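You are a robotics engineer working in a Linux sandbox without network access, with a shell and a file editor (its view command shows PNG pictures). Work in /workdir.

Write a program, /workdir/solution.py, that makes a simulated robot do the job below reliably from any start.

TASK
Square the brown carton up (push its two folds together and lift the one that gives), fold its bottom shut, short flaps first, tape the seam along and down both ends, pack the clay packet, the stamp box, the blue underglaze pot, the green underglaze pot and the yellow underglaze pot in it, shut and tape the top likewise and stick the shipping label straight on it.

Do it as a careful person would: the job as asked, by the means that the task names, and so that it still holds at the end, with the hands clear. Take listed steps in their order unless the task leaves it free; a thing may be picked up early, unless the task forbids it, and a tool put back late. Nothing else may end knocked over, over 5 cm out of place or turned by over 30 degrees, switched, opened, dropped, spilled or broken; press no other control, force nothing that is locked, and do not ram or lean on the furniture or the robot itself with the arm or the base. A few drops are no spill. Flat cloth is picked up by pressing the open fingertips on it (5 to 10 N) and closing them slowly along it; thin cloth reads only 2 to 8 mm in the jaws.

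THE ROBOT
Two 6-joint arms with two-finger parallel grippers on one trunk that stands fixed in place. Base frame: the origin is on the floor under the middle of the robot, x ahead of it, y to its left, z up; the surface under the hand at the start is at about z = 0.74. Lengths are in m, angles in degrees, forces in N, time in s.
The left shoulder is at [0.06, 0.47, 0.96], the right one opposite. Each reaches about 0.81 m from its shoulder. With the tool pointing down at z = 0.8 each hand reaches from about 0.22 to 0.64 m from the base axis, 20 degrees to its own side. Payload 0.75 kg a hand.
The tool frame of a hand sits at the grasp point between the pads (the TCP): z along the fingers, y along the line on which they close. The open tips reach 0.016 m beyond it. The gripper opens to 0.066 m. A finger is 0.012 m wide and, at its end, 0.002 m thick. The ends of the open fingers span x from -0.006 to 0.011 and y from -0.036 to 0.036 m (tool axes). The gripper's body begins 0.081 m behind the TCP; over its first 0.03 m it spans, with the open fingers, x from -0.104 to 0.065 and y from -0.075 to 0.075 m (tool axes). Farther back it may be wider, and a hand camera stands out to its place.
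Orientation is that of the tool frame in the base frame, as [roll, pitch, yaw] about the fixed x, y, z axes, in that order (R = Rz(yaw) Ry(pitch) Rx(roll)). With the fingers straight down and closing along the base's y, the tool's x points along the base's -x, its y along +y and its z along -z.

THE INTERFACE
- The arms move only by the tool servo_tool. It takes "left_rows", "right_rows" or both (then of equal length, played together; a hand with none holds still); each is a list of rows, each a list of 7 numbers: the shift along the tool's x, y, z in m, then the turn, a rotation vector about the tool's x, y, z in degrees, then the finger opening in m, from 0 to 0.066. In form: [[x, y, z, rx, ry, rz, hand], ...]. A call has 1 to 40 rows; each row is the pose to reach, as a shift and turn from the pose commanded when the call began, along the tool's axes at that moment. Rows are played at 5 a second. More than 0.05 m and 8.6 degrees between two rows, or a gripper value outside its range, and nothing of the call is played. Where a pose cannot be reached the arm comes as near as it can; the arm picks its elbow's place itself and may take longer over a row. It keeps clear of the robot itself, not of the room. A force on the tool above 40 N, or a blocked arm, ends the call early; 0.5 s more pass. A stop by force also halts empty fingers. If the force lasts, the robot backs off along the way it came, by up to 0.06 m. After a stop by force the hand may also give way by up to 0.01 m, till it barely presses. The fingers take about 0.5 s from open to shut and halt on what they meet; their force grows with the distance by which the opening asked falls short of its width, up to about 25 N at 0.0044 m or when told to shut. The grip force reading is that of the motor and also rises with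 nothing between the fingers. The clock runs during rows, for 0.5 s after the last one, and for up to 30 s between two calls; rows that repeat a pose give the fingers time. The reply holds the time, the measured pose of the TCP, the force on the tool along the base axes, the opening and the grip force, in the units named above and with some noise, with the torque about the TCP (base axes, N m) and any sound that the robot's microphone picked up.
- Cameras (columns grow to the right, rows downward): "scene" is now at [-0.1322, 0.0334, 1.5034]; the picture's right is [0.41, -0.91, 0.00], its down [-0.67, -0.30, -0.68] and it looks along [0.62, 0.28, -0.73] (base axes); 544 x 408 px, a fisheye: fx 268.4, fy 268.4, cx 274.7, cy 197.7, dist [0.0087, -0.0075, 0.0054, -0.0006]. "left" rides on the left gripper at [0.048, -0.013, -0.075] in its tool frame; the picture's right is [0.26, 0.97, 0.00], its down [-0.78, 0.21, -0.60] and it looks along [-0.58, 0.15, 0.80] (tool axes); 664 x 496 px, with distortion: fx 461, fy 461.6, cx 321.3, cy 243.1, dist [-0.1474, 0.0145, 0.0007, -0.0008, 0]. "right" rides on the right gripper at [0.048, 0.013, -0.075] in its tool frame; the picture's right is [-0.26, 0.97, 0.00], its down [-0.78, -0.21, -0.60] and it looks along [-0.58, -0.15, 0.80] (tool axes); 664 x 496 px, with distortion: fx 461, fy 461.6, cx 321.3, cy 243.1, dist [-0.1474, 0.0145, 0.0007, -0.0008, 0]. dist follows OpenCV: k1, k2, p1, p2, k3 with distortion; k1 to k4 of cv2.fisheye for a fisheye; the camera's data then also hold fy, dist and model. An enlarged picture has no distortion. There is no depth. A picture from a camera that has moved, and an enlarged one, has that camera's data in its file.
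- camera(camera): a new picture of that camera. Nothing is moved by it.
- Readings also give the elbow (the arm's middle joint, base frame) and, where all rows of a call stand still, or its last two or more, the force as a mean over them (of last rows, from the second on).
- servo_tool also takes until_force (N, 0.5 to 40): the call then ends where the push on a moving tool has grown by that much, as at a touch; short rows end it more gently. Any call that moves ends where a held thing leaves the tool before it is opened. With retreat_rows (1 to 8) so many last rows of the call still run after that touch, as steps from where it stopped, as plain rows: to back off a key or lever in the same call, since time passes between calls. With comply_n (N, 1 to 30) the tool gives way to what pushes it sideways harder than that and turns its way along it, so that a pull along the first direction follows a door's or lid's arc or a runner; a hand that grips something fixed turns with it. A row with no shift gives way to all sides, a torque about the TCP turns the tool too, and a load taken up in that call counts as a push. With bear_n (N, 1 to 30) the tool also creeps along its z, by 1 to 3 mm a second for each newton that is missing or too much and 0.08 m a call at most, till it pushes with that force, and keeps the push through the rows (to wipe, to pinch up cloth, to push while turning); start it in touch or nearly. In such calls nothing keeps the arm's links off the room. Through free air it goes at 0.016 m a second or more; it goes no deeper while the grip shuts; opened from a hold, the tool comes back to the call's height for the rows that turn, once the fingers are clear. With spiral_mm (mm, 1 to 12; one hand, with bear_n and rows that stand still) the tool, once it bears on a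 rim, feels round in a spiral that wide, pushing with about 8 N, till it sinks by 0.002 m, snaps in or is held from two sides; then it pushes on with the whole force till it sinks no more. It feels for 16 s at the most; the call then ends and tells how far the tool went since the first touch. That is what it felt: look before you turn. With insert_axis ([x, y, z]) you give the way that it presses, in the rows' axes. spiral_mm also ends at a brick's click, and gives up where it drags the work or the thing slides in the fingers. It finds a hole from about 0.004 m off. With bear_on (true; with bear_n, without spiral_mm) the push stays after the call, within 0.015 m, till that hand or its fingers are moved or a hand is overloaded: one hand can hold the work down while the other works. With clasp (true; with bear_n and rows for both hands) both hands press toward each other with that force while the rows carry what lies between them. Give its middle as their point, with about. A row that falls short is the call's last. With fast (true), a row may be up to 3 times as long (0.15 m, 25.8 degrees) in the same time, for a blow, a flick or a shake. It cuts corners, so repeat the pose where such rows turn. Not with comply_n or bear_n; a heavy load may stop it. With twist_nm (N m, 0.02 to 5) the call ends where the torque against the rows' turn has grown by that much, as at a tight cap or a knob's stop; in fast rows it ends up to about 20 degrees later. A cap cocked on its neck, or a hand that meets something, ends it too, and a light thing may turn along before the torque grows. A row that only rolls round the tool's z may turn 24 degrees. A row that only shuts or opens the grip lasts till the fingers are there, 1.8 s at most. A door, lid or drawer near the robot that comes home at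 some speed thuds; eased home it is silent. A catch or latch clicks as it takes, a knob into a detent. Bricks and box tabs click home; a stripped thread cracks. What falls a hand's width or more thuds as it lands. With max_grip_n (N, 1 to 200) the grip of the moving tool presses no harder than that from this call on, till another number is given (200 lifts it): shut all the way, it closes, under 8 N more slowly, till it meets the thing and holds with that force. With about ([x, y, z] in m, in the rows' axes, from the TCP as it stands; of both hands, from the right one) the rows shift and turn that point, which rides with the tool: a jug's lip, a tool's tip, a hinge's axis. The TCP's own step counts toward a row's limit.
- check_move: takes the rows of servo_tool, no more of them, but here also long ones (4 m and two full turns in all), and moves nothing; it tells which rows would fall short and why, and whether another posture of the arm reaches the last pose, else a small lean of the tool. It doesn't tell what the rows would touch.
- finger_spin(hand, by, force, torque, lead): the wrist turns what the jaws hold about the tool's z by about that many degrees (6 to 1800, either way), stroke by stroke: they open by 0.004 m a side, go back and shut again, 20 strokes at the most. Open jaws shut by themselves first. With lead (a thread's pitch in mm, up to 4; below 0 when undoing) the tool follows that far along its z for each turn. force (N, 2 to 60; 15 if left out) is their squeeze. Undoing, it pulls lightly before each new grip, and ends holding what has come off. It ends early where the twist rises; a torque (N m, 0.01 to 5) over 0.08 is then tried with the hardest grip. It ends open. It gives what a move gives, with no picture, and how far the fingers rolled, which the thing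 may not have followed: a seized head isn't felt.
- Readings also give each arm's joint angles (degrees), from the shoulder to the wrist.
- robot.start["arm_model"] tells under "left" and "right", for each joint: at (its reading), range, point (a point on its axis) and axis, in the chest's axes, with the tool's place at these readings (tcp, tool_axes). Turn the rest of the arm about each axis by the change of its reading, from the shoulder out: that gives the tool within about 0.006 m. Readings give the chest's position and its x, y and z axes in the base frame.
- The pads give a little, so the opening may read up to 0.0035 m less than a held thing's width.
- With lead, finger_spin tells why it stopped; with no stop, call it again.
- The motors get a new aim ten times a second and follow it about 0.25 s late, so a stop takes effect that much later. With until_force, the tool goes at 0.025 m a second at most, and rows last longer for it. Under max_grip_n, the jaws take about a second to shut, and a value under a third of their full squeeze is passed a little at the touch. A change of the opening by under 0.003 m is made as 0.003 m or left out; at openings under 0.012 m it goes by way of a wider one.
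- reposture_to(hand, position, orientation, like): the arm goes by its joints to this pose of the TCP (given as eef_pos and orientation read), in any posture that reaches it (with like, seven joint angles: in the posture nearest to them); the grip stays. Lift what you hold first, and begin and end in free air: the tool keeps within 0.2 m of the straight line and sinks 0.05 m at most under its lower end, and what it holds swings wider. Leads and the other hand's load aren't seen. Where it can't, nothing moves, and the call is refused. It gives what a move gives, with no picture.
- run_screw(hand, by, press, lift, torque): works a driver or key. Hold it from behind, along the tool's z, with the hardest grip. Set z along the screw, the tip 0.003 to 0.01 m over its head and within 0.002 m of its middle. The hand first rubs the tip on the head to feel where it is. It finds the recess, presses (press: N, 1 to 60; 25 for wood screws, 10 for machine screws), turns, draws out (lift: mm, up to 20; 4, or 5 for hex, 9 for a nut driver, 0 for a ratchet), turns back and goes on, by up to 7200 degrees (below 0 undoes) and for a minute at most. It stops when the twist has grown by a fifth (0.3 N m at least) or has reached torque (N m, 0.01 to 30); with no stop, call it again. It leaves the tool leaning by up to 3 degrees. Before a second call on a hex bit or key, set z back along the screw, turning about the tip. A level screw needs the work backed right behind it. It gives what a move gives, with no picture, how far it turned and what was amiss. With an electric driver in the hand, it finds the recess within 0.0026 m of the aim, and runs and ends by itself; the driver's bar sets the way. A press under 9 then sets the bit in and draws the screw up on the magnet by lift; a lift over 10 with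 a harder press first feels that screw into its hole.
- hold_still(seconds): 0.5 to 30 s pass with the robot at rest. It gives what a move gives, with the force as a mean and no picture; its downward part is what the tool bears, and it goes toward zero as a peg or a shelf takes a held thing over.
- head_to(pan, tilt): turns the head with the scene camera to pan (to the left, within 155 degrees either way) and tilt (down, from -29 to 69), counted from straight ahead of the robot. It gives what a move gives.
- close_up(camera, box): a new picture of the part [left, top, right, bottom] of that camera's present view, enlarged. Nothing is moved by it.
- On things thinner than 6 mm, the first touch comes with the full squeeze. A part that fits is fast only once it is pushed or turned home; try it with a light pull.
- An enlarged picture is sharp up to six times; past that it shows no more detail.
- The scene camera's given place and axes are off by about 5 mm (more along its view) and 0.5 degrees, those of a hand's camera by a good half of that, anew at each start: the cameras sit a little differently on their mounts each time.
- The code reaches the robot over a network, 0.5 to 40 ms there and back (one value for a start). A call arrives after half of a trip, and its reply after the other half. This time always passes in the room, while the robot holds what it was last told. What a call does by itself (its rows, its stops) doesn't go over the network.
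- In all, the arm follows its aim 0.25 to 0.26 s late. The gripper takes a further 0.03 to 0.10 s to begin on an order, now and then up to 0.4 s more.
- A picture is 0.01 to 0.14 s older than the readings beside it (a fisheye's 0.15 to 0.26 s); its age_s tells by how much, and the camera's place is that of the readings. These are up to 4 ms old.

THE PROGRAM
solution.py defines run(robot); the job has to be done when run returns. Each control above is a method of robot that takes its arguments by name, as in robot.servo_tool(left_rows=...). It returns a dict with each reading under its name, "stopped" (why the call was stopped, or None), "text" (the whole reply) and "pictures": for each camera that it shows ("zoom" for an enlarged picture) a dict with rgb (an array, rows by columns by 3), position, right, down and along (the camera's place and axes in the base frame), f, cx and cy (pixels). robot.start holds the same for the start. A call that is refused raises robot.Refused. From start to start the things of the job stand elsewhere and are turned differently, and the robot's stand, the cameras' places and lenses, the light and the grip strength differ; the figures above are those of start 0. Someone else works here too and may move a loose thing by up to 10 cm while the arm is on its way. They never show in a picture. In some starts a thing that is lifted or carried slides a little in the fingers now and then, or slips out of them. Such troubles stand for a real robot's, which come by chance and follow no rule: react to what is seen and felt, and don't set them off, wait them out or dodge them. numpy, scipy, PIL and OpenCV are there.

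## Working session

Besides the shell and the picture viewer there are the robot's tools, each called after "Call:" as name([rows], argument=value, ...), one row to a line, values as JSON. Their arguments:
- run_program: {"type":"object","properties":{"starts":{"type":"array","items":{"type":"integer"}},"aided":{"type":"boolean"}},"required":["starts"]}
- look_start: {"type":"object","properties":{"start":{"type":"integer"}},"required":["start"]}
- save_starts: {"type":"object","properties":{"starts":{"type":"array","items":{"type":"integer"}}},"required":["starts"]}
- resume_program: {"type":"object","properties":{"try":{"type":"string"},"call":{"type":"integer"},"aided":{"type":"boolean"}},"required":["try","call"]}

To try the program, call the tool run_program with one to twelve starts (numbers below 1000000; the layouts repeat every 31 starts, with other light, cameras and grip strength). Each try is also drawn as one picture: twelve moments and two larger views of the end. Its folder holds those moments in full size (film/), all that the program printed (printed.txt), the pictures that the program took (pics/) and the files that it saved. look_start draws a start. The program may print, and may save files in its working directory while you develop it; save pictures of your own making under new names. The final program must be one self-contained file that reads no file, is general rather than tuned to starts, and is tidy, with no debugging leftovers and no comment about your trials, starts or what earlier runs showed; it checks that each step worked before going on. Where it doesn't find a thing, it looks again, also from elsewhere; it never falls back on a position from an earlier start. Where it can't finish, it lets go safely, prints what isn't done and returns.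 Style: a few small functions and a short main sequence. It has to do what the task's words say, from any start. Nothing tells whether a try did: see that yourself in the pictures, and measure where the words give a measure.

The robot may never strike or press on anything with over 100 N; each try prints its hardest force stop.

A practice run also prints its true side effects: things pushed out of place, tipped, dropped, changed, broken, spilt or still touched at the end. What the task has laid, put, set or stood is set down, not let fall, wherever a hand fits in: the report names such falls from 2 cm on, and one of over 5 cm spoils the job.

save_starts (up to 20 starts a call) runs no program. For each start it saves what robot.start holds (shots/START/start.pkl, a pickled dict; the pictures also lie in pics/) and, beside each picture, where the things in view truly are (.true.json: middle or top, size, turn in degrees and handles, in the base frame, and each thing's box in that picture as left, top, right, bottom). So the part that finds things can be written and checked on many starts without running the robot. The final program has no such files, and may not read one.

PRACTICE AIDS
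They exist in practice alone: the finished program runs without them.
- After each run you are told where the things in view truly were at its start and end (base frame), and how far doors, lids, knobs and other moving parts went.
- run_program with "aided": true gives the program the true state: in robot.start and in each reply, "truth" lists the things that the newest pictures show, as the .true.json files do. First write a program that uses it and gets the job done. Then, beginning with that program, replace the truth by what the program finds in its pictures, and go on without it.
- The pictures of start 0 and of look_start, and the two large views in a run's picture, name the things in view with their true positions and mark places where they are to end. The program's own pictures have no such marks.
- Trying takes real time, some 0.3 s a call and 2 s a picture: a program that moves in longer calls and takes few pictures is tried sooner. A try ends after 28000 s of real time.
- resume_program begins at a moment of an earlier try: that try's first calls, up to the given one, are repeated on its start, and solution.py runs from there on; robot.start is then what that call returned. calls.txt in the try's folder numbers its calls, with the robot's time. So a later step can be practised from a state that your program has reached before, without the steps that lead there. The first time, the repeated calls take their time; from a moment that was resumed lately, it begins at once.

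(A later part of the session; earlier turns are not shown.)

```bash
cd /workdir && cat dev/p1_sight.py
```

```text
# ---------------------------------------------------------------- fitting shapes to pictures

# Points on a thing's edges, the edges' directions, the two faces that meet there, and points on its faces.
Shape = namedtuple('Shape', 'points tangents faces body')
# Where a thing stands, how it is turned, and how well its shape fits there (0 to 1).
Place = namedtuple('Place', 'p yaw score', defaults=(1,))


def line(a, b, count, face=Z, other=None):
    points = a + (b - a) * (np.arange(count)[:, None] + 0.5) / count
    return Shape(points, np.tile(unit(b - a), (count, 1)), np.tile([face, face if other is None else other], (count, 1, 1)), np.zeros((0, 3)))


def joined(*shapes):
    return Shape(*map(np.concatenate, zip(*shapes)))


def outline(corners, count):
    """A level polygon, seen from above."""
    shape = joined(*(line(a, b, count) for a, b in zip(corners, np.roll(corners, -1, axis=0))))
    middle = np.mean(corners, axis=0)
    return shape._replace(body=np.concatenate([middle + (shape.points[::2] - middle) * k for k in (0.5, 0.85)]))


def oblong(length, width, z, centre=ZERO):
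    return np.array([centre + (length * i / 2, width * j / 2, z) for i, j in ((1, 1), (-1, 1), (-1, -1), (1, -1))])


def disc(radius, centre):
    return outline(np.array([centre + heading(a) * radius for a in range(0, 360, 12)]), 1)


def walls(length, width, height, count):
    """The feet and the upright edges of a box on the table."""
    feet, out = oblong(length, width, TABLE), (Y, -X, -Y, X)
    shape = joined(*(line(feet[i], feet[(i + 1) % 4], count, out[i]) for i in range(4)),
                   *(line(feet[i], feet[i] + Z * height, count, out[i], out[i - 1]) for i in range(4)))
    return shape._replace(body=shape.points[:4 * count] * (0.8, 0.8, 1) + Z * height * 0.4)


def cuboid(length, width, height, count=6):
    return joined(outline(oblong(length, width, TABLE + height), count), walls(length, width, height, count // 2))


def hue_mask(picture, hues, saturations, values=(0.15, 2)):
    h, s, v = cv2.split(cv2.cvtColor(smooth(picture), cv2.COLOR_RGB2HSV))
    return (abs(wrap(h - np.mean(hues))) <= np.ptp(hues) / 2) & (s >= saturations[0]) & (s <= saturations[1]) & (v > values[0]) & (v < values[1])


def smooth(picture):
    return cv2.GaussianBlur(picture['rgb'].astype(np.float32) / 255, (0, 0), 0.8)


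def coloured(picture, colour):
    """The mask of one of the COLOURS. The green of the pot is told from the table's by how much purer it is."""
    mask = hue_mask(picture, *COLOURS[colour])
    if colour == 'green':
        purity = np.log(smooth(picture)[..., 1] + 0.05) - np.log(smooth(picture)[..., 0] + 0.05)
        table = coloured(picture, 'table')
        mask &= purity > 0.13 + (np.median(purity[table]) if table.mean() > 0.05 else 0.1)
    return mask


COLOURS = {'table': ((58, 175), (0.07, 0.45)), 'card': ((26, 44), (0.33, 0.75)), 'taped card': ((15, 46), (0.3, 1), (0.03, 2)),
           'orange': ((16, 38), (0.55, 1), (0.3, 2)),
           'red': ((-12, 13), (0.5, 1)), 'yellow': ((45, 66), (0.33, 1), (0.35, 2)), 'green': ((105, 170), (0.22, 1)),
           'blue': ((205, 250), (0.3, 1), (0.25, 2)), 'white': ((0, 360), (0, 0.09), (0.58, 2))}


def sampled(picture, image, points):
    """The image's values at these points of space; zero outside it."""
    pixels = project(picture, points).astype(np.float32).reshape(-1, points.shape[-2], 2)
    parts = [cv2.remap(image, part, None, cv2.INTER_LINEAR) for part in np.array_split(pixels, len(pixels) // 30000 + 1)]
    return np.concatenate(parts).reshape(points.shape[:-1] + image.shape[2:])


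def placed(vectors, yaws):
    c, s = (f(yaws).reshape((-1,) + (1,) * (vectors.ndim - 1)) for f in (cos, sin))
    x, y, z = np.moveaxis(vectors, -1, 0)
    return np.stack([c * x - s * y, s * x + c * y, z + 0 * c], axis=-1)


def contrast(picture, image, points, tangents, gap):
    """How much the two sides of each edge differ (0 to 1); what is hidden or out of view counts as undecided."""
    across = np.cross(tangents, points - picture['position'])
    across *= gap / np.linalg.norm(across, axis=-1, keepdims=True)
    a, b = (sampled(picture, image, points + side) for side in (across, -across))
    step = np.linalg.norm(a - b, axis=-1)
    return np.where(np.minimum(a[..., 0], b[..., 0]) <= 0, 0.35, step / (step + 12))


def features(picture, colour, hide_robot=True):
    """Lightness (below zero on the robot), two axes of colour and the mask of the colour looked for."""
    mask = cv2.GaussianBlur(coloured(picture, colour).astype(np.float32), (0, 0), 0.8)
    lab = cv2.cvtColor(smooth(picture), cv2.COLOR_RGB2Lab)
    robot = ((lab[..., 0] < 36) & (np.linalg.norm(lab[..., 1:], axis=-1) < 4.5) & hide_robot & (colour != 'white')).astype(np.uint8)
    robot = cv2.morphologyEx(robot, cv2.MORPH_OPEN, np.ones((4, 4)))
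    if picture['position'][2] > 1.4:
        cv2.fillPoly(robot, [project(picture, outline(PLATE * (0.5, 1, 1) + X * PLATE[0, 0] / 2, 12).points).astype(np.int32)], 1)
    lab[cv2.dilate(robot, np.ones((5, 5))) > 0, 0] = -1000
    return np.dstack([lab * np.float32([0.6, 1, 1]), mask * 15])


def rate(picture, image, shape, poses, gap):
    shift = (poses * (1, 1, 0))[:, None]
    points, tangents, faces, body = (placed(part, poses[:, 2]) for part in shape)
    seen = np.einsum('knfi,kni->knf', faces, picture['position'] - points - shift).max(axis=-1) > 0
    edges = np.sum(contrast(picture, image, points + shift, tangents, gap) * seen, axis=1) / seen.sum(axis=1)
    return 0.75 * edges + 0.25 * sampled(picture, image, body + shift)[..., 3].mean(axis=1) / 15


def fit(picture, shape, colour, guesses, span, turn):
    """The Place at which the shape fits best, within span and turn of one of the guesses."""
    image, radius = features(picture, colour), np.linalg.norm(shape.points[:, :2], axis=1).max()
    gap = np.clip(radius / 12, 0.003, 0.008)
    step = vec(gap, gap, np.degrees(gap / radius) * (turn > 0)) * 1.3

    def around(poses, counts):
        grid = np.stack(np.meshgrid(*(np.arange(-n, n + 1) for n in counts)), axis=-1).reshape(-1, 3)
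        return (poses[:, None] + grid * step).reshape(-1, 3)

    poses = around(np.array([(*g.p[:2], g.yaw) for g in guesses]), np.round(vec(span, span, turn) / np.maximum(step, 1e-9)))
    pixel = norm(guesses[0].p - picture['position']) / picture['f']
    for keep in (30, 12, 5, 2, 1):
        scores = np.concatenate([rate(picture, image, shape, part, max(gap, 1.2 * pixel)) for part in np.array_split(poses, len(poses) // 1500 + 1)])
        best = poses[np.argsort(-scores)[:keep]]
        step, gap = step / 2, max(gap / 2, 0.001)
        poses = np.unique(around(best, (1, 1, int(turn > 0))).round(6), axis=0)
    return Place(level(best[0], TABLE), best[0, 2], scores.max())


def blobs(picture, colour, z, least, most=1):
    """Places on the level z of the patches of that colour and size (m2), the largest first."""
    _, _, stats, middles = cv2.connectedComponentsWithStats(coloured(picture, colour).astype(np.uint8))
    points = on_level(picture, middles, z)
    areas = stats[:, cv2.CC_STAT_AREA] * np.sum((points - picture['position']) ** 2, axis=1) / picture['f'] ** 2
    return [Place(points[i], 0) for i in np.argsort(-areas) if i and least < areas[i] < most]


# ---------------------------------------------------------------- the head's camera

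# The robot's own base plate, on which the camera's place and colour cast are checked.
PLATE = oblong(0.4184, 1.2008, 0.8364, vec(-0.03, 0, 0))


def calibration(picture):
    """The shift, the turn and the colour gains that make the plate in the picture look as it is."""
    points, tangents, _, _ = joined(*(line(PLATE[i], PLATE[(i + 1) % 4], n) for i, n in enumerate((25, 40, 25, 60))))
    image = cv2.cvtColor(smooth(picture), cv2.COLOR_RGB2Lab)
    out, offsets, arms = np.cross(tangents, Z), np.linspace(-0.025, 0.025, 101), points - picture['position']
    profiles = np.mean([sampled(picture, image, (points + tangents * along)[:, None] + out[:, None] * offsets[:, None])
                        for along in np.linspace(-0.012, 0.012, 9)], axis=0)
    profiles = cv2.GaussianBlur(profiles, (9, 1), 2)
    steps = np.linalg.norm(profiles[:, 4:] - profiles[:, :-4], axis=-1)
    peaks = (steps[:, 1:-1] > 1.3) & (steps[:, 1:-1] >= steps[:, 2:]) & (steps[:, 1:-1] >= steps[:, :-2])
    misses = offsets[3:-3][peaks.argmax(axis=1)]
    normals = np.cross(tangents, arms)
    normals /= np.sum(normals * out, axis=1, keepdims=True)
    rows = np.hstack([normals * 0.005, np.cross(arms, normals) * np.radians(0.5)])
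    good = (profiles[..., 0].min(axis=1) > 0) & peaks.any(axis=1)
    error = least_squares(lambda e: np.r_[(rows @ e + misses)[good] / 0.001, e * 0.7], np.zeros(6), loss='cauchy').x
    grey = np.median(sampled(picture, smooth(picture), outline(oblong(0.14, 0.5, 0.833, X * 0.1), 12).body[None])[0], axis=0)
    return error[:3] * 0.005, turned(error[3:] * 0.5), np.float32(grey.mean() / grey)


def corrected(picture, shift=ZERO, turn=np.eye(3), gains=1):
    glare = np.clip((picture['rgb'].astype(np.float32) - 215) / 40, 0, 1)
    rgb = np.minimum(picture['rgb'] * (gains + (np.maximum(gains, 1) - gains) * glare), 255)
    return dict(picture, rgb=rgb, position=picture['position'] + shift,
                **{axis: turn @ picture[axis] for axis in ('right', 'down', 'along')})


# ---------------------------------------------------------------- finding the things

LENGTH, WIDTH, HEIGHT, FLAP, BOARD = 0.22, 0.15, 0.104, 0.075, 0.0035
BOTTOM_UP, TOP_UP = TABLE + 0.187, TABLE + 0.111

# The lying carton: the middle of its lowest wall, the way from its left fold to its right one, and how far it is open.
Tube = namedtuple('Tube', 'p yaw angle')
# The upright carton: the middle of its upper rim, and the ways of its long walls (to the left) and of its short walls (ahead).
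# The flaps' angles count inward from upright: the far one, the right one, the near one and the left one.
Box = namedtuple('Box', 'top t s flaps', defaults=(None,))


def box_at(top, degrees, skew=0):
    return Box(top, heading(degrees), heading(degrees - 90 + skew))


FLAT = outline(oblong(0.376, 0.259, TABLE + 0.009), 14)
LABEL = outline(oblong(0.114, 0.076, TABLE + 0.075), 10)
# The gun's axes: x from the middle of the handle to the nose, z up as it lies on its side.
HUB, ROLLER = vec(0.129, 0.026, 0), vec(0.235, -0.033, 0)
GUN = joined(disc(0.054, Z * 0.793)._replace(body=np.zeros((0, 3))), disc(0.0375, Z * 0.796), outline(oblong(0.13, 0.021, 0.784, vec(0.005, 0, 0) - HUB), 10))
HELD_GUN = joined(*(disc(radius, centre + Z * z)._replace(body=np.zeros((0, 3))) for radius, centre, z in ((0.054, HUB, 0.024), (0.012, ROLLER, 0.025))),
                  disc(0.0375, HUB + Z * 0.027), line(ROLLER + vec(0.012, 0, -0.024), ROLLER + vec(0.012, 0, 0.024), 12))

# The width is what the jaws take, at the height grasp.
Kind = namedtuple('Kind', 'width length height grasp weight colour')
GOODS = {'stamp box': Kind(0.05, 0.075, 0.032, 0.031, 0.6, 'orange'), 'clay packet': Kind(0.052, 0.085, 0.038, 0.031, 3, 'white'),
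         **{colour + ' pot': Kind(0.042, 0.042, 0.046, 0.038, 0.8, colour) for colour in ('yellow', 'blue', 'green')}}


def from_above(picture, colour, xs, ys):
    """The mask of a colour on a grid of the table's level."""
    return sampled(picture, coloured(picture, colour).astype(np.float32), np.stack(np.broadcast_arrays(xs[:, None], ys, TABLE), axis=-1)) > 0.5


def find_table(picture):
    """The near edge and the left edge of the work table."""
    xs, ys = np.arange(0.2, 0.7, 0.004), np.arange(-0.5, 0.6, 0.004)
    green = from_above(picture, 'table', xs, ys)
    near = xs[np.argmax(green[:, ys < 0.22].mean(axis=1) > 0.2)]
    return near, ys[green[(xs > near) & (xs < near + 0.3)].mean(axis=0) > 0.3].max(initial=0)


def best_fit(picture, shape, colour, guesses, span, turn, least=0.45):
    place = fit(picture, shape, colour, guesses[:5], span, turn) if guesses else None
    return place if place and place.score > least else None


def find_flat(picture, near, left):
    xs, ys = np.arange(near, near + 0.42, 0.005), np.arange(-0.65, left, 0.005)
    i, j = np.nonzero(from_above(picture, 'card', xs, ys))
    guesses = [Place(vec(np.median(xs[i]), np.median(ys[j]), TABLE), -70)] if len(i) > 1000 else []
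    return best_fit(picture, FLAT, 'card', guesses, 0.06, 90)


def find_label(picture):
    guesses = [g for g in blobs(picture, 'white', LABEL.points[0, 2], 0.002, 0.012) if 0.4 < g.p[0] < 0.8 and -0.15 < g.p[1] < 0.4]
    return best_fit(picture, LABEL, 'white', guesses, 0.03, 50, 0.55)


def find_gun(picture):
    guesses = [g for g in blobs(picture, 'red', 0.796, 0.0015) if g.p[1] < -0.25]
    place = best_fit(picture, GUN, 'red', guesses, 0.015, 70)
    return place and place._replace(p=level(place.p - rot(Z, place.yaw) @ HUB, TABLE + 0.029))


def fit_good(picture, name, guesses, span, turn):
    kind = GOODS[name]
    if kind.width == kind.length:
        return best_fit(picture, disc(kind.width / 2, Z * (TABLE + kind.height)), kind.colour, guesses, span, 0, 0.55)
    return best_fit(picture, cuboid(kind.width, kind.length, kind.height), kind.colour, guesses, span, turn, 0.4)


def find_good(picture, name, allowed):
    """Where one of the goods stands, among the points that are allowed."""
    orange = GOODS[name].colour == 'orange'
    guesses = [g for g in blobs(picture, GOODS[name].colour, TABLE + 0.03, 0.0002 if orange else 0.0005, 0.008) if allowed(g.p)]
    return fit_good(picture, name, guesses, 0.04 if orange else 0.02, 90)


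def carton_faces(foot, t, s, up, height, flaps):
    """A corner and two sides of each wall and each upper flap, for many cartons at once. A flap's angle counts inward."""
    corners = [foot + t * i * (LENGTH + BOARD) / 2 + s * j * (WIDTH + BOARD) / 2 for i, j in ((1, 1), (-1, 1), (-1, -1), (1, -1), (1, 1))]
    faces = []
    for k, (a, b) in enumerate(zip(corners, corners[1:])):
        rise, angle = up * (height - 0.004 * (k % 2)), flaps[:, k:k + 1]
        inward = np.cross(b - a, up) / norm((b - a)[0])
        faces += [(a, b - a, rise), (a + rise + up * sin(angle) * BOARD, b - a, FLAP * (up * cos(angle) + inward * sin(angle)))]
    return np.array([np.broadcast_arrays(*face) for face in faces], np.float32).transpose(2, 0, 1, 3)


def standing(z, numbers):
    """The numbers are x, y, the seam's heading, the skew and the four flaps' angles."""
    box = box_at(numbers[:, :2] @ [X, Y] + Z * TABLE, numbers[:, 2:3], numbers[:, 3:4])
    return carton_faces(*box[:3], Z, z - TABLE, numbers[:, 4:])


def lying(numbers):
    """The numbers are those of a Tube."""
    yaw, angle = numbers[:, 2:3], numbers[:, 3:4]
    s, up = heading(yaw) * cos(angle) + Z * sin(angle), heading(yaw - 90)
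    foot = numbers[:, :2] @ [X, Y] + Z * (TABLE + 0.006) + s * WIDTH / 2 - up * 0.131
    return carton_faces(foot, heading(yaw), s, up, BOTTOM_UP - TABLE, 0 * numbers)


def in_view(picture, faces, points):
    sides = np.concatenate([faces[:, :, 1:], np.cross(faces[:, :, 1:2], faces[:, :, 2:])], axis=2)
    eye, seen = ((p - faces[:, :, :1]) @ np.linalg.inv(sides) for p in (np.float32(picture['position']), points[:, None]))
    share = eye[..., 2:] / (eye[..., 2:] - seen[..., 2:] + 1e-9)
    across, along, _ = np.moveaxis(abs(eye + (seen - eye) * share - 0.5), -1, 0)
    return ~np.any((share[..., 0] < 0.992) & (across < 0.51) & (along < 0.51), axis=1)


def edge_fit(picture, image, faces, gap):
    """How much better than chance the edges in view show in the picture. A hinge counts as far as its flap is bent."""
    steps = (np.arange(8) + 0.5) / 8
    marks = np.float32([(1, *pair) for step in steps for pair in ((step, 0), (step, 1), (0, step), (1, step))])
    points = (marks @ faces).reshape(len(faces), -1, 3)
    tangents = (np.tile(np.float32([Y, Y, Z, Z]), (len(steps), 1)) @ faces).reshape(points.shape)
    weights = np.tile([(1, 0, 0.5, 0.5), (1, 1, 0.5, 0.5)], (len(faces), 4, len(steps)))
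    weights[:, 1::2, ::4] = np.linalg.norm(np.cross(faces[:, 1::2, 2], unit(faces[0, 0, 2])), axis=-1)[..., None] / FLAP
    weights = weights.reshape(len(faces), -1) * in_view(picture, faces, points)
    return np.mean((contrast(picture, image, points, tangents, gap) - 0.35) * weights, axis=1) * 2


def outline_fit(picture, image, faces):
    """How much more card than other things the faces cover in the picture, as a share of the carton's size."""
    gain = cv2.resize((image[..., 3] / 7.5 - 1) * (image[..., 0] > 0), None, fx=0.25, fy=0.25, interpolation=cv2.INTER_AREA)
    corners = project(picture, np.array([(1, 0, 0), (1, 1, 0), (1, 1, 1), (1, 0, 1)]) @ faces)
    gains = []
    for quads in np.int32(corners.reshape(len(faces), -1, 4, 2) * 4 - 6):
        cover = np.zeros(gain.shape, np.uint8)
        for quad in quads:
            cv2.fillConvexPoly(cover, quad, 1, shift=4)
        gains.append(gain[cover > 0].sum())
    return np.array(gains) / (0.25 * 0.25 * picture['f'] / norm(faces[0, 0, 0] - picture['position'])) ** 2


def refined(score, guess, spread):
    """The numbers, about spread from the guess, at which score(many numbers, gap) is highest, as the gap across the edges narrows."""
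    random, middle, scatter = np.random.default_rng(0), np.zeros(len(guess)), np.eye(len(guess)) * 4
    for gap in np.geomspace(0.009, 0.0018, 22):
        tries = random.multivariate_normal(middle, scatter, 240)
        best = tries[np.argsort(0.005 * np.log1p(tries ** 2).sum(axis=1) - score(guess + tries * spread, gap))[:24]]
        scatter = 0.5 * scatter + 0.5 * (best - middle).T @ (best - middle) / len(best)
        middle = best.mean(axis=0)
    return guess + middle * spread


def fit_carton(picture, faces_of, guess, spread):
    """The numbers at which faces_of(numbers) is most like the picture, and how well its edges show there."""
    image = features(picture, 'taped card')

    def score(numbers, gap):
        faces = faces_of(numbers)
        return edge_fit(picture, image, faces, gap) + outline_fit(picture, image, faces) * gap * 50

    numbers = refined(score, guess, spread)
    return numbers, edge_fit(picture, image, faces_of(numbers[None]), 0.0018)[0]


def fit_held(picture, shape, colour, origin, axes, pivot, spread):
    """The origin and the axes of a thing in the hand, which may have slid and turned about pivot, and how well its shape fits."""
    image = features(picture, colour, False)

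    def moved(numbers, points):
        return (points - pivot) @ (axes @ turned(numbers[:, 3:])).transpose(0, 2, 1) + origin + (pivot + numbers[:, None, :3]) @ axes.T

    def score(numbers, gap):
        points = moved(numbers, shape.points)
        edges = contrast(picture, image, points, moved(numbers, shape.points + shape.tangents) - points, gap * 0.7)
        return 0.75 * edges.mean(axis=1) + 0.25 * sampled(picture, image, moved(numbers, shape.body))[..., 3].mean(axis=1) / 15

    best = refined(score, np.zeros(6), spread)[None]
    return moved(best, ZERO[None])[0, 0], axes @ turned(best[0, 3:]), score(best, 0.0018)[0]


def find_held_gun(picture, origin, axes, grip):
    *pose, score = fit_held(picture, HELD_GUN, 'red', origin, axes, grip, vec(0.007, 0.005, 0.005, 3, 7, 3))
    log('   gun score', round(score, 2))
    return pose if score > 0.42 else None


def find_tube(picture, guess, spread):
    for scale in (1, 6):
        numbers, score = fit_carton(picture, lying, vec(*guess.p[:2], *guess[1:]), np.maximum(spread, vec(0.005, 0.005, 2, 4) * (scale - 1)))
        if score > 0.045:
            return Tube(level(numbers, TABLE), *numbers[2:])


def find_box(picture, guess):
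    z = guess.top[2]
    for spread in (vec(0.012, 0.012, 5, 5, *[8] * 4), vec(0.04, 0.04, 14, 8, *[15] * 4)):
        numbers, score = fit_carton(picture, partial(standing, z), vec(*guess.top[:2], azimuth(guess.t), 0, *guess.flaps), spread)
        log('   score', round(score, 3), ii(numbers[4:]))
        if score > 0.045:
            return box_at(level(numbers, z), *numbers[2:4])._replace(flaps=numbers[4:])


# A thing on the table that hands and carton are to stay clear of; its length lies along yaw.
Block = namedtuple('Block', 'p yaw length width height')


def clearance(points, blocks):
    """The least distance of the points from the blocks; below zero inside."""
    least = 1
    for block in blocks:
        q = abs((np.reshape(points, (-1, 3)) - level(block.p, TABLE)) @ rot(Z, block.yaw)) - (block.length / 2, block.width / 2, block.height)
        least = min(least, np.min(np.linalg.norm(np.maximum(q, 0), axis=1) + np.minimum(q.max(axis=1), 0)))
    return least


class Bench:
    """What has been seen of the table and the things on it."""

    def __init__(self, bot):
        self.bot, self.goods, self.tube, self.box = bot, {}, None, None
        bot.rest(*bot.arms)
        bot.look()
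        self.near, self.left = find_table(bot.scene)
        self.label = bot.find('label', find_label, vec(self.near + 0.33, self.left - 0.18, TABLE + 0.07), 0.22)
        self.see_gun()
        self.see_flat()
        picture = bot.zoom(vec(self.near + 0.2, self.left - 0.22, TABLE), 0.34)
        for name in GOODS:
            self.goods[name] = self.seek(picture, name) or self.see_good(name)

    def see_gun(self):
        self.gun = self.bot.find('tape gun', find_gun, vec(self.near + 0.23, self.left - 0.84, TABLE), 0.3, [self.bot.right])
        return self.gun

    def see_flat(self):
        self.flat = self.bot.find('carton', lambda picture: find_flat(picture, self.near, self.left),
                                  vec(self.near + 0.19, self.left - 0.5, TABLE), 0.38, self.bot.arms)
        return self.flat

    def see_tube(self, spread):
        self.bot.rest(*self.bot.arms)
        self.tube = self.bot.find('carton', lambda picture: find_tube(picture, self.tube, spread), self.tube.p + heading(self.tube.yaw) * 0.05, 0.28)
        return self.tube

    def see_box(self, long, short, free=None):
        """Look at the upright carton, whose flaps should stand at these angles; the free arms (else both) make way."""
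        self.bot.rest(*(self.bot.arms if free is None else free))
        far, near = np.broadcast_to(long, 2)
        guess = self.box._replace(flaps=(far, short, near, short))
        self.box = self.bot.find('carton', lambda picture: find_box(picture, guess), guess.top - Z * 0.05, 0.24)
        return self.box

    def station(self, z):
        """Where the carton is shut and taped."""
        return box_at(vec(max(0.39, self.near + 0.09), -0.09, z), 138)

    def packing_place(self):
        x = max(0.36, self.near + 0.05)
        return box_at(vec(x, 0.06 + (x - 0.36) / 2, TOP_UP), 90)

    def seek(self, picture, name):
        last = self.goods.get(name)

        def allowed(p):
            on_table = 0.2 < p[0] < self.near + 0.43 and -0.35 < p[1] < self.left
            return (on_table or (last and norm((p - last.p)[:2]) < 0.14)) and clearance(level(p, TABLE), self.blocks(name)[1:]) > 0.005 and norm(p - level(self.feeder().p, p[2])) > 0.055
        return find_good(picture, name, allowed)

    def see_good(self, name, free=()):
        last = self.goods.get(name)
        point, radius = (last.p, 0.2) if last else (vec(self.near + 0.2, self.left - 0.3, TABLE), 0.4)
        self.goods[name] = self.bot.find(name, lambda picture: self.seek(picture, name), point, radius, free)
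        return self.goods[name]

    def feeder(self):
        return Block(self.label.p + heading(self.label.yaw) * 0.014, self.label.yaw, 0.145, 0.12, 0.078)

    def blocks(self, but=None):
        return [self.feeder()] + [Block(place.p, place.yaw, *GOODS[name][:3]) for name, place in self.goods.items() if name != but]
```

```bash
cd /workdir && cat dev/p2_flat.py dev/p2_moves.py dev/p3_flaps.py
```

```text
# ---------------------------------------------------------------- the lying carton

def together(steps):
    return {arm: [step[arm] for step in steps] for arm in steps[0]}


def on_flat(flat, spot):
    return level(flat.p + rot(Z, flat.yaw) @ spot, FLAT.points[0, 2])


def slide_flat(bot, flat, goal, spots):
    """Press the fingertips on {arm: spot of the carton} and slide it to goal."""
    def ways(share, force, rise=0.0):
        at = Place(flat.p + (goal.p - flat.p + np.clip((goal.p - flat.p) / 2, -0.006, 0.006)) * share, flat.yaw + (goal.yaw - flat.yaw) * share)
        return {arm: arm.touch(on_flat(at, spot) + Z * rise, frame(-Z, x=level(arm.shoulder - on_flat(at, spot))), 0.02, -Z * force)
                for arm, spot in spots.items()}

    bot.swing(ways(0, 0, 0.14))
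    bot.fly(ways(0, 0, 0.025))
    bot.move(together([ways(share, 8) for share in np.linspace(0, 1, 9)]), 0.07)
    bot.fly(together([ways(1, 0), ways(1, 0, 0.14)]))


def bring_flat_in(bot, bench):
    """Slide the flat carton to where both hands reach its folds, clear of the feeder and the tape gun."""
    x = max(bench.near + 0.035, np.clip(bench.label.p[0] - 0.225, 0.33, max(0.38, bench.near + 0.07)))
    hub = bench.gun.p + rot(Z, bench.gun.yaw) @ HUB
    goal = Place(vec(x, max(-0.13, hub[1] + 0.34, bench.gun.p[1] + 0.29), TABLE), -90)
    for _ in range(5):
        bot.rest(*bot.arms)
        flat = bench.see_flat()
        log(bot.n, 'flat', mm(flat.p - goal.p), round(flat.yaw))
        if abs(flat.p - goal.p)[0] < 0.01 and abs(flat.p - goal.p)[1] < 0.025 and abs(flat.yaw - goal.yaw) < 7:
            return

        def effort(arm, spot):
            points = [on_flat(at, spot) for at in (flat, goal)]
            return max(norm((p - arm.shoulder)[:2]) + (p[0] < bench.near + 0.02) for p in points)

        spots = {arm: min((vec(-x * arm.sign, y, 0) for x, y in product((0.14, 0.1), (-0.08, 0, 0.08))), key=lambda spot: effort(arm, spot))
                 for arm in bot.arms}
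        if max(effort(*choice) for choice in spots.items()) < 0.67:
            slide_flat(bot, flat, goal, spots)
        else:
            slide_flat(bot, flat, goal._replace(yaw=flat.yaw), {bot.right: ZERO})
    raise Failure('the flat carton cannot be slid into place')


class Folds:
    """The poses of both hands on the lying carton: the left one stops the left fold, the right one takes the right fold round."""

    def __init__(self, bot, tube):
        self.left, self.right, self.u = bot.left, bot.right, heading(tube.yaw)
        self.stop, self.foot = tube.p - self.u * 0.113 + Z * 0.002, tube.p + self.u * LENGTH / 2 + Z * BOARD

    def wall(self, angle, radius=WIDTH):
        return (self.u * cos(angle) + Z * sin(angle)) * radius

    def side_by_side(self, angle, push):
        R = frame(sloped(-self.u, 54), x=-Z)
        return at_tip(self.foot + self.wall(angle) + R @ X * 0.006, R, 0.05, push)

    def astride(self, angle, push):
        """The fold in the jaws, which open as it does."""
        slope, opening = np.interp(angle, (84, 100, 135), (42, 56, 68)), np.interp(angle, (42, 60, 88, 100), (0.022, 0.034, 0.054, OPEN))
        R, steep = frame(sloped(-self.u, slope), x=np.cross(self.u, Z)), max(angle, slope)
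        depth = opening * cos(slope) / sin(steep) - BOARD / np.tan(np.radians(steep / 2))
        tip = self.foot + self.wall(angle) - self.wall(steep, depth) + self.wall(steep - 90, BOARD)
        return at_tip(tip, R, opening, push, across=-opening / 2 * np.sign(R[2, 1]))

    def ways(self, hold, angle, force=0, down=0, out=0, up=0):
        along = unit(self.u * LENGTH + self.wall(angle))
        R = frame(sloped(self.u, np.interp(angle, (11, 43, 85), (65, 58, 43))), x=np.cross(self.u, Z))
        ways = {self.left: at_tip(self.stop, R, 0, self.u * force - Z * min(3, max(down, force / 6))), self.right: hold(angle, -along * force - Z * down)}
        return {arm: way._replace(p=way.p - self.u * out * arm.sign + Z * up) for arm, way in ways.items()}

    def felt(self, direction):
        """Take over from the hands where the flat carton's folds are in that direction."""
        missed = [direction * ((arm.p - way.p) @ direction) for arm, way in self.ways(self.side_by_side, 2).items()]
        self.stop, self.foot = self.stop + missed[0], self.foot + missed[1]


def lift_fold(bot, folds):
    """Push the folds together, with the fingertips on the table, and lift the right one."""
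    ways = partial(folds.ways, folds.side_by_side)
    bot.swing(ways(2, out=0.03, up=0.12))
    bot.fly(ways(2, out=0.025, up=0.025), 0.1)
    bot.move(ways(2, 0, 3, out=0.025, up=-0.002), 0.04)
    folds.felt(Z)
    bot.move(ways(2, 7, 2), 0.04)
    folds.felt(folds.u)
    bot.move(ways(2, 18, 2), 0.04)
    bot.move(together([ways(*pose) for pose in ((7, 18), (13, 16), (25, 11), (45, 7), (62, 5), (82, 4))]), 0.05)
    bot.call('hold_still', seconds=2)
    bot.fly(together([ways(60, out=0.04, up=0.01), ways(60, out=0.07, up=0.13)]), 0.1)


def overfold(bot, folds, start, seconds):
    """Take the lifted fold and press the carton over as far as it goes, so that it springs back to square."""
    left, right = bot.arms
    ways = partial(folds.ways, folds.astride)

    def wide(pose):
        return {left: pose[left], right: pose[right]._replace(grip=OPEN)}

    bot.swing(wide(ways(start, out=0.04, up=0.13)))
    bot.fly(wide(ways(start, out=0.035, up=0.02)), 0.1)
    bot.move(together([{left: ways(start, out=0.015)[left], right: wide(ways(start))[right]}] + [ways(start, force) for force in (0, 1, 2, 3)]), 0.04)
    bot.move(together([ways(angle, 4, np.interp(angle, (84, 96), (0, 7))) for angle in (*np.linspace(start, 60, 4), 70, 80, 88, 96)]), 0.05)
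    bot.angles()
    bot.move({left: ways(96, out=0.05)[left], right: folds.astride(99, -folds.u * 2 - Z * 9)}, 0.08)
    bot.move({left: ways(96, out=0.15, up=0.1)[left], right: [folds.astride(angle, -folds.u * 2 - Z * down) for angle, down in ((101, 8), (110, 5), (122, 3), (135, 3))]}, 0.08)
    bot.move({right: Way(push=-Z * 14)})
    bot.call('hold_still', seconds=seconds)
    bot.move({right: [folds.astride(angle, -Z * down) for angle, down in ((133, 3), (120, 2), (108, 2), (98, 1))]
              + [wide(ways(98, out=0.02 + gap, up=gap))[right] for gap in (0.015, 0.08)]}, 0.07)


def open_carton(bot, bench):
    """Lift the fold, and fold the carton over till it stays square by itself."""
    for attempt in range(3):
        if not bench.tube or bench.tube.angle < 18:
            bring_flat_in(bot, bench)
            bench.tube = Tube(bench.flat.p - heading(bench.flat.yaw) * (WIDTH / 2 + 0.01), bench.flat.yaw, 33)
            lift_fold(bot, Folds(bot, bench.tube))
            bench.see_tube(vec(0.003, 0.008, 2, 1.5))
        else:
            overfold(bot, Folds(bot, bench.tube), bench.tube.angle, 5)
            bench.tube = bench.tube._replace(p=bench.tube.p + heading(bench.tube.yaw) * 0.01, angle=91)
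            if bench.see_tube(vec(0.005, 0.008, 2, 3)).angle > 82:
                return
    raise Failure('the carton does not open')


def stand_up(bot, bench):
    """Pinch the upper bottom flap, draw the carton nearer and tip it over its far end, so that it stands bottom up."""
    right, tube, depth = bot.right, bench.tube, WIDTH + 0.005
    ahead, across = heading(tube.yaw + 90), heading(tube.yaw)

    def way(edge, tilt, slope, grip=0, out=ZERO):
        hinge = edge - sloped(ahead, tilt) * 0.187 + sloped(ahead, tilt - 90) * depth
        return Way(hinge - sloped(ahead, slope) * 0.05 + out, frame(sloped(ahead, slope), x=across), grip)

    start = tube.p + ahead * 0.131 + across * WIDTH * cos(tube.angle)
    end = start - ahead * (start[0] + depth / 2 - bench.station(0).top[0] - 0.01)
    before = way(start, 0, 25, OPEN, -sloped(ahead, 25) * 0.06 - Z * 0.035)
    bot.swing({right: before._replace(p=before.p + Z * 0.1)})
    bot.fly({right: before}, 0.1)
    bot.move({right: [way(start, 0, 25, grip, -Z * down) for grip, down in ((OPEN, 0.018), (0.04, 0.01), (0.02, 0), (0, 0), (0, 0), (0, 0), (0, 0))]}, 0.05)
    bot.move({right: [way(start, 15, 40), way((start + end) / 2, 24, 52), way(end, 27, 52)]})
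    bot.angles()
    bot.move({right: [way(end, tilt, slope, 0, -Z * down) for tilt, slope, down in
                      ((35, 54, 0.007), (45, 57, 0.009), (60, 59, 0.009), (75, 60, 0.006), (90, 60, 0))]})
    bot.move({right: [Way(grip=0.04), Way()]})
    bot.fly({right: right.touch(right.goal.p - right.goal.R @ Z * 0.07, right.goal.R)})
    bench.box = box_at(level(end + ahead * depth / 2, BOTTOM_UP), tube.yaw + 180)


# ---------------------------------------------------------------- moving the upright carton

DIAGONAL, SLANT = 0.1383, 34.7
CLASP_DEPTH = 0.066


def along_short_flaps(bot, box, angle, radius, opening, lift=0):
    """Each hand along a short flap that leans outward by angle, the flap between its jaws."""
    ways = {}
    for arm in bot.arms:
        along = Z * cos(angle) + np.cross(Z, box.s) * arm.sign * sin(angle)
        aslant = 0.27 if arm is bot.right else 0
        R = frame(box.s * aslant - along, x=-box.s)
        ways[arm] = arm.touch(box.top - Z * 0.004 + box.t * arm.sign * LENGTH / 2 + along * radius + R @ Z * TIP, R, opening, Z * lift)
    return ways


def only(arms, ways):
    return {arm: ways[arm] for arm in arms}


def pinch_short_flaps(bot, arms, box, angle):
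    bot.swing(only(arms, along_short_flaps(bot, box, angle, 0.14, OPEN)))
    bot.fly(only(arms, along_short_flaps(bot, box, angle, 0.055, OPEN)), 0.1)
    bot.move({arm: [Way(grip=grip) for grip in (0.045, 0.03, 0.02, 0.012, 0, 0, 0)] for arm in arms})


def bend_short_flaps(bot, box, start, end):
    bot.move(together([along_short_flaps(bot, box, angle, 0.055, 0) for angle in np.linspace(start, end, 6)]), 0.06)


def carry(bot, box, goal, angle, lift=0.5):
    """Move the carton, and shear it, by its pinched short flaps."""
    turns = [wrap(azimuth(b) - azimuth(a)) for a, b in zip(box[1:3], goal[1:3])]
    path = [Box(box.top + (goal.top - box.top) * k + Z * 0.003, rot(Z, turns[0] * k) @ box.t, rot(Z, turns[1] * k) @ box.s) for k in np.linspace(0, 1, 7)]
    bot.move(together([along_short_flaps(bot, at, angle, 0.055, 0, lift) for at in path] + [along_short_flaps(bot, goal, angle, 0.055, 0)]), 0.06)


def let_go_of_short_flaps(bot, arms, box, angle):
    bot.move(only(arms, together([along_short_flaps(bot, box, angle, radius, opening)
                                  for radius, opening in ((0.055, 0.02), (0.055, 0.04), (0.055, 0.06), (0.14, 0.06))])), 0.1)


def skew(box):
    """By how much the short walls are turned from square."""
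    return wrap(azimuth(box.s) - azimuth(box.t) + 90)


def near_to(box, goal):
    return norm(box.top - goal.top) < 0.02 and abs(wrap(azimuth(box.t) - azimuth(goal.t))) < 4 and abs(skew(box)) < 4


def bring_to(bot, bench, goal, long):
    """Stand the open carton at goal."""
    for _ in range(4):
        if near_to(bench.see_box(long, 0), goal):
            return
        pinch_short_flaps(bot, bot.arms, bench.box, 0)
        carry(bot, bench.box, goal, 0, 0.5 if bench.goods else 2)
        let_go_of_short_flaps(bot, bot.arms, goal, 0)
        bench.box = goal
    raise Failure('the carton cannot be moved into place')


def clasp(bot, centre, direction, roll, force=0, gap=0.0, tilt=6):
    """The open jaws astride two opposite corners; at roll 0 the cameras are up, at -180 down."""
    ways = {}
    for arm in bot.arms:
        out = heading(direction) * arm.sign
        R = rot(np.cross(out, Z), tilt) @ rot(heading(direction), roll) @ frame(-out, x=Z)
        ways[arm] = at_tip(centre + out * (DIAGONAL - 0.02 + gap), R, 0.04, -out * force)
    return ways


def turn_over(bot, bench):
    """Clasp the carton by two corners, lift it, roll it over and set it on its bottom."""
    box = bench.see_box(90, 90)
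    centre, direction = box.top - Z * CLASP_DEPTH, azimuth(box.t) - SLANT
    air = vec(max(0.38, bench.near + 0.06), -0.04, 0.99)
    end = level(air, TABLE + CLASP_DEPTH + 0.008)
    bot.swing(clasp(bot, centre + Z * 0.08, direction, 12, 0, 0.07))
    bot.fly(clasp(bot, centre, direction, 12, 0, 0.05))
    bot.move(clasp(bot, centre, direction, 12, 15), 0.04)
    log('   clasp', *bot.arms); bot.angles()
    bot.move(together([clasp(bot, *pose, 15) for pose in ((centre + Z * 0.04, direction, 12), (air, 100, 12), (air, 100, -78), (air, 100, -168), (end + Z * 0.03, 100, -168))]))
    log('   turned', *bot.arms); bot.angles()
    bot.move(clasp(bot, end, 100, -168, 15), 0.04)
    log('   set', *bot.arms); bot.angles()
    bot.fly(together([clasp(bot, end, 100, -168), clasp(bot, end + Z * 0.01, 100, -168, 0, 0.05), clasp(bot, end + Z * 0.12, 100, -168, 0, 0.07, 30)]), 0.1)
    bench.box = box_at(level(air, TOP_UP), 75)


# ---------------------------------------------------------------- the flaps

def hook(arm, hinge, way, angle, radius, R, opening, force, gap):
    """The jaws astride a flap that is bent toward way by angle, the hind fingertip gap behind its middle."""
    behind = Z * sin(angle) - way * cos(angle)
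    ahead = R[:, 1] * np.sign(R[:, 1] @ way)
    tip = hinge + (Z * cos(angle) + way * sin(angle)) * radius + behind * gap
    return arm.touch(tip + ahead * opening / 2, R, opening, -behind * force)


def on_short_flaps(bot, box, angle, radius, slope, opening, force=0, gap=0.004):
    hinge = box.top - Z * 0.004 + box.s * 0.008
    return {arm: hook(arm, hinge + box.t * arm.sign * LENGTH / 2, -box.t * arm.sign, angle, radius,
                      rot(box.t, -6) @ frame(sloped(-box.t * arm.sign, slope), x=-box.s), opening, force, gap)
            for arm in bot.arms}


def astride_long_flaps(bot, box, angle, radius, roll, opening, gap=0.0, force=0):
    return {arm: hook(arm, box.top + box.s * arm.sign * WIDTH / 2 + box.t * 0.05, box.s * arm.sign, angle, radius,
                      rot(np.cross(Z, box.s), roll * arm.sign) @ frame(sloped(-box.t * arm.sign, slope), x=box.t), opening, force, gap)
            for arm, slope in zip(bot.arms, (66, 80))}


def outside_long_flap(arm, box, angle, radius, force=0):
    """The left hand's shut fingers on the far flap; the right hand faces the near one, its fingers side by side."""
    along, behind = (Z * cos(a) - box.s * arm.sign * sin(a) for a in (angle, angle - 90))
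    if arm.sign > 0:
        R, opening = rot(np.cross(Z, box.s), np.interp(angle, (-10, 40), (25, 0))) @ frame(sloped(-box.t, 63), x=box.t), 0
    else:
        R, opening = frame(sloped(box.s, 56), x=-Z), 0.06
    return arm.touch(box.top + (box.t * 0.01 + box.s * WIDTH / 2) * arm.sign + along * radius + behind * 0.006, R, opening, -behind * force)


def spread_long_flaps(bot, box, wide):
    """Pinch both long flaps and bend them outward; to spread them wide, press them on with the inner fingers."""
    ways = partial(astride_long_flaps, bot, box)
    bot.swing(ways(0, 0.125, 0, 0.06, 0.03))
    bot.fly(ways(0, 0.042, 0, 0.06, 0.03), 0.1)
    bot.move(together([ways(0, 0.042, 0, opening, opening / 2) for opening in (0.04, 0.025, 0.012, 0, 0, 0)]
                      + [ways(angle, 0.042, angle, 0) for angle in (12, 24, 36, 36, 36)]), 0.06)
    bot.snap(); bot.st(box); log('  ', *bot.arms); bot.zoom(box.top, .25)
    if wide:
        bot.move(together([ways(*pose) for pose in ((36, 0.045, 30, 0.02, 0, 2), (40, 0.052, 15, 0.048, 0, 5), (60, 0.055, 0, 0.048, 0, 5),
                                                    (82, 0.055, 0, 0.048, 0, 6), (106, 0.052, 0, 0.048, 0, 6))]), 0.06)
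        bot.call('hold_still', seconds=5)
        bot.snap(); bot.st(box); log('  ', *bot.arms); bot.zoom(box.top, .25)
        back = ((80, 0.055, 0, 0.05, 0.006, 3), (52, 0.056, 0, 0.05, 0.018), (30, 0.125, 0, 0.05, 0.018))
    else:
        back = ((18, 0.042, 18, 0), (16, 0.042, 16, 0.03, 0.015), (16, 0.042, 16, 0.06, 0.03), (12, 0.125, 12, 0.06, 0.03))
    bot.fly(together([ways(*pose) for pose in back]), 0.1)


def fold_short_flaps(bot, box):
    """Fold both short flaps far into the carton and hold them till they spring back no farther than level."""
    bot.swing(on_short_flaps(bot, box, 0, 0.125, 75, 0.06, gap=0.032))
    bot.fly(on_short_flaps(bot, box, 0, 0.052, 75, 0.06, gap=0.032))
    bot.move(together([on_short_flaps(bot, box, *pose) for pose in
                       ((0, 0.054, 72, 0.046, 0, 0.018), (0, 0.054, 70, 0.046, 1), (30, 0.054, 64, 0.046, 2), (55, 0.054, 60, 0.046, 2),
                        (75, 0.052, 60, 0.044, 2), (92, 0.046, 64, 0.02, 3), (120, 0.04, 76, 0.014, 3), (145, 0.038, 86, 0.014, 4), (170, 0.038, 94, 0.014, 6))]), 0.06)
    bot.call('hold_still', seconds=8)
    bot.angles(); bot.zoom(box.top, .25)
    bot.move(together([on_short_flaps(bot, box, angle, radius, slope, 0.014, 0, 0.012) for angle, radius, slope in
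                       ((140, 0.038, 86), (105, 0.035, 76), (40, 0.06, 72), (10, 0.125, 72))]))


def fold_long_flaps(bot, box):
    """Get under both long flaps from outside. The left hand backs the carton at the far flap's hinge while the near flap is shut."""
    left, right = bot.arms
    far, near = (partial(outside_long_flap, arm, box) for arm in bot.arms)
    start = box.flaps[::2].min() - 25
    outside = {left: far(min(start, -60), 0.104), right: near(min(start, -60), 0.104)}
    bot.swing({arm: way._replace(p=level(way.p, box.top[2] + 0.125)) for arm, way in outside.items()})
    bot.fly(outside, 0.1)
    for L,R in [(far(start, 0.06),near(start, 0.06)),(far(-15, 0.056, 1),near(-15, 0.056, 1)),(far(-15, 0.026, 1),near(-15, 0.056, 1)),
                (far(-10, 0.026, 6),near(10, 0.056, 6)),(far(-10, 0.026, 5),near(35, 0.055, 5)),(far(-10, 0.026, 3),near(62, 0.052, 5)),(far(-10, 0.026, 0),near(92, 0.046, 11)),
                (far(-15, 0.054),Way()),(far(10, 0.054, 6),Way()),(far(40, 0.052, 5),Way()),(far(65, 0.05, 5),Way()),(far(92, 0.048, 8),Way())]:
        bot.move({left:L,right:R},0.06); bot.snap(); bot.st(box)
    bot.call('hold_still', seconds=6)
    bot.move({left: [far(75, 0.05), far(35, 0.055), far(0, 0.12)]})


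def hold_long_flaps(bot, box):
    """The left hand comes down astride the seam and holds both flaps shut; the right one is then free."""
    left, right = bot.arms
    R = frame(sloped(-box.t, 56), x=box.t)
    ways = [hook(left, box.top + box.s * WIDTH / 2 + box.t * 0.08, -box.s, angle, radius, R, 0.048, force, gap)
            for angle, radius, force, gap in ((20, 0.11, 0, 0.01), (40, 0.056, 0, 0.01), (65, 0.052, 1, 0.004), (90, 0.051, 5, 0.004), (90, 0.051, 11, 0.004))]
    bot.fly({left: ways[0]})
    bot.fly({left: ways[1]}, 0.08)
    bot.move({left: ways[2:]}, 0.05)
    bot.fly({right: [Way(push=ZERO), Way(right.goal.p + Z * 0.02), Way(right.goal.p - box.s * 0.12 + Z * 0.1)]})


def flare(bot, bench):
    """Take the open carton to where the left hand reaches into it, and bend its flaps out of the way."""
    box, goal = bench.see_box(0, 0), bench.packing_place()
    pinch_short_flaps(bot, bot.arms, box, 0)
    carry(bot, box, goal, 0)
    bend_short_flaps(bot, goal, 0, 85)
    bot.call('hold_still', seconds=5)
    bend_short_flaps(bot, goal, 85, 50)
    let_go_of_short_flaps(bot, bot.arms, goal, 50)
    bench.box = goal
    spread_long_flaps(bot, bench.see_box(0, -50), wide=True)


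def bring_back(bot, bench):
    """Raise the short flaps again and take the full carton to the station."""
    box, goal = bench.see_box(-58, -50), bench.station(TOP_UP)
    pinch_short_flaps(bot, bot.arms, box, 50)
    bend_short_flaps(bot, box, 50, 0)
    carry(bot, box, goal, 0, 2)
    let_go_of_short_flaps(bot, bot.arms, goal, 0)
    bench.box = goal


def shut(bot, bench):
    """Fold the short flaps, then the long ones, which the left hand goes on holding."""
    fold_short_flaps(bot, bench.box)
    fold_long_flaps(bot, bench.see_box(bench.box.flaps[::2], 92))
    hold_long_flaps(bot, bench.see_box((55, 90), 90, free=()))
```

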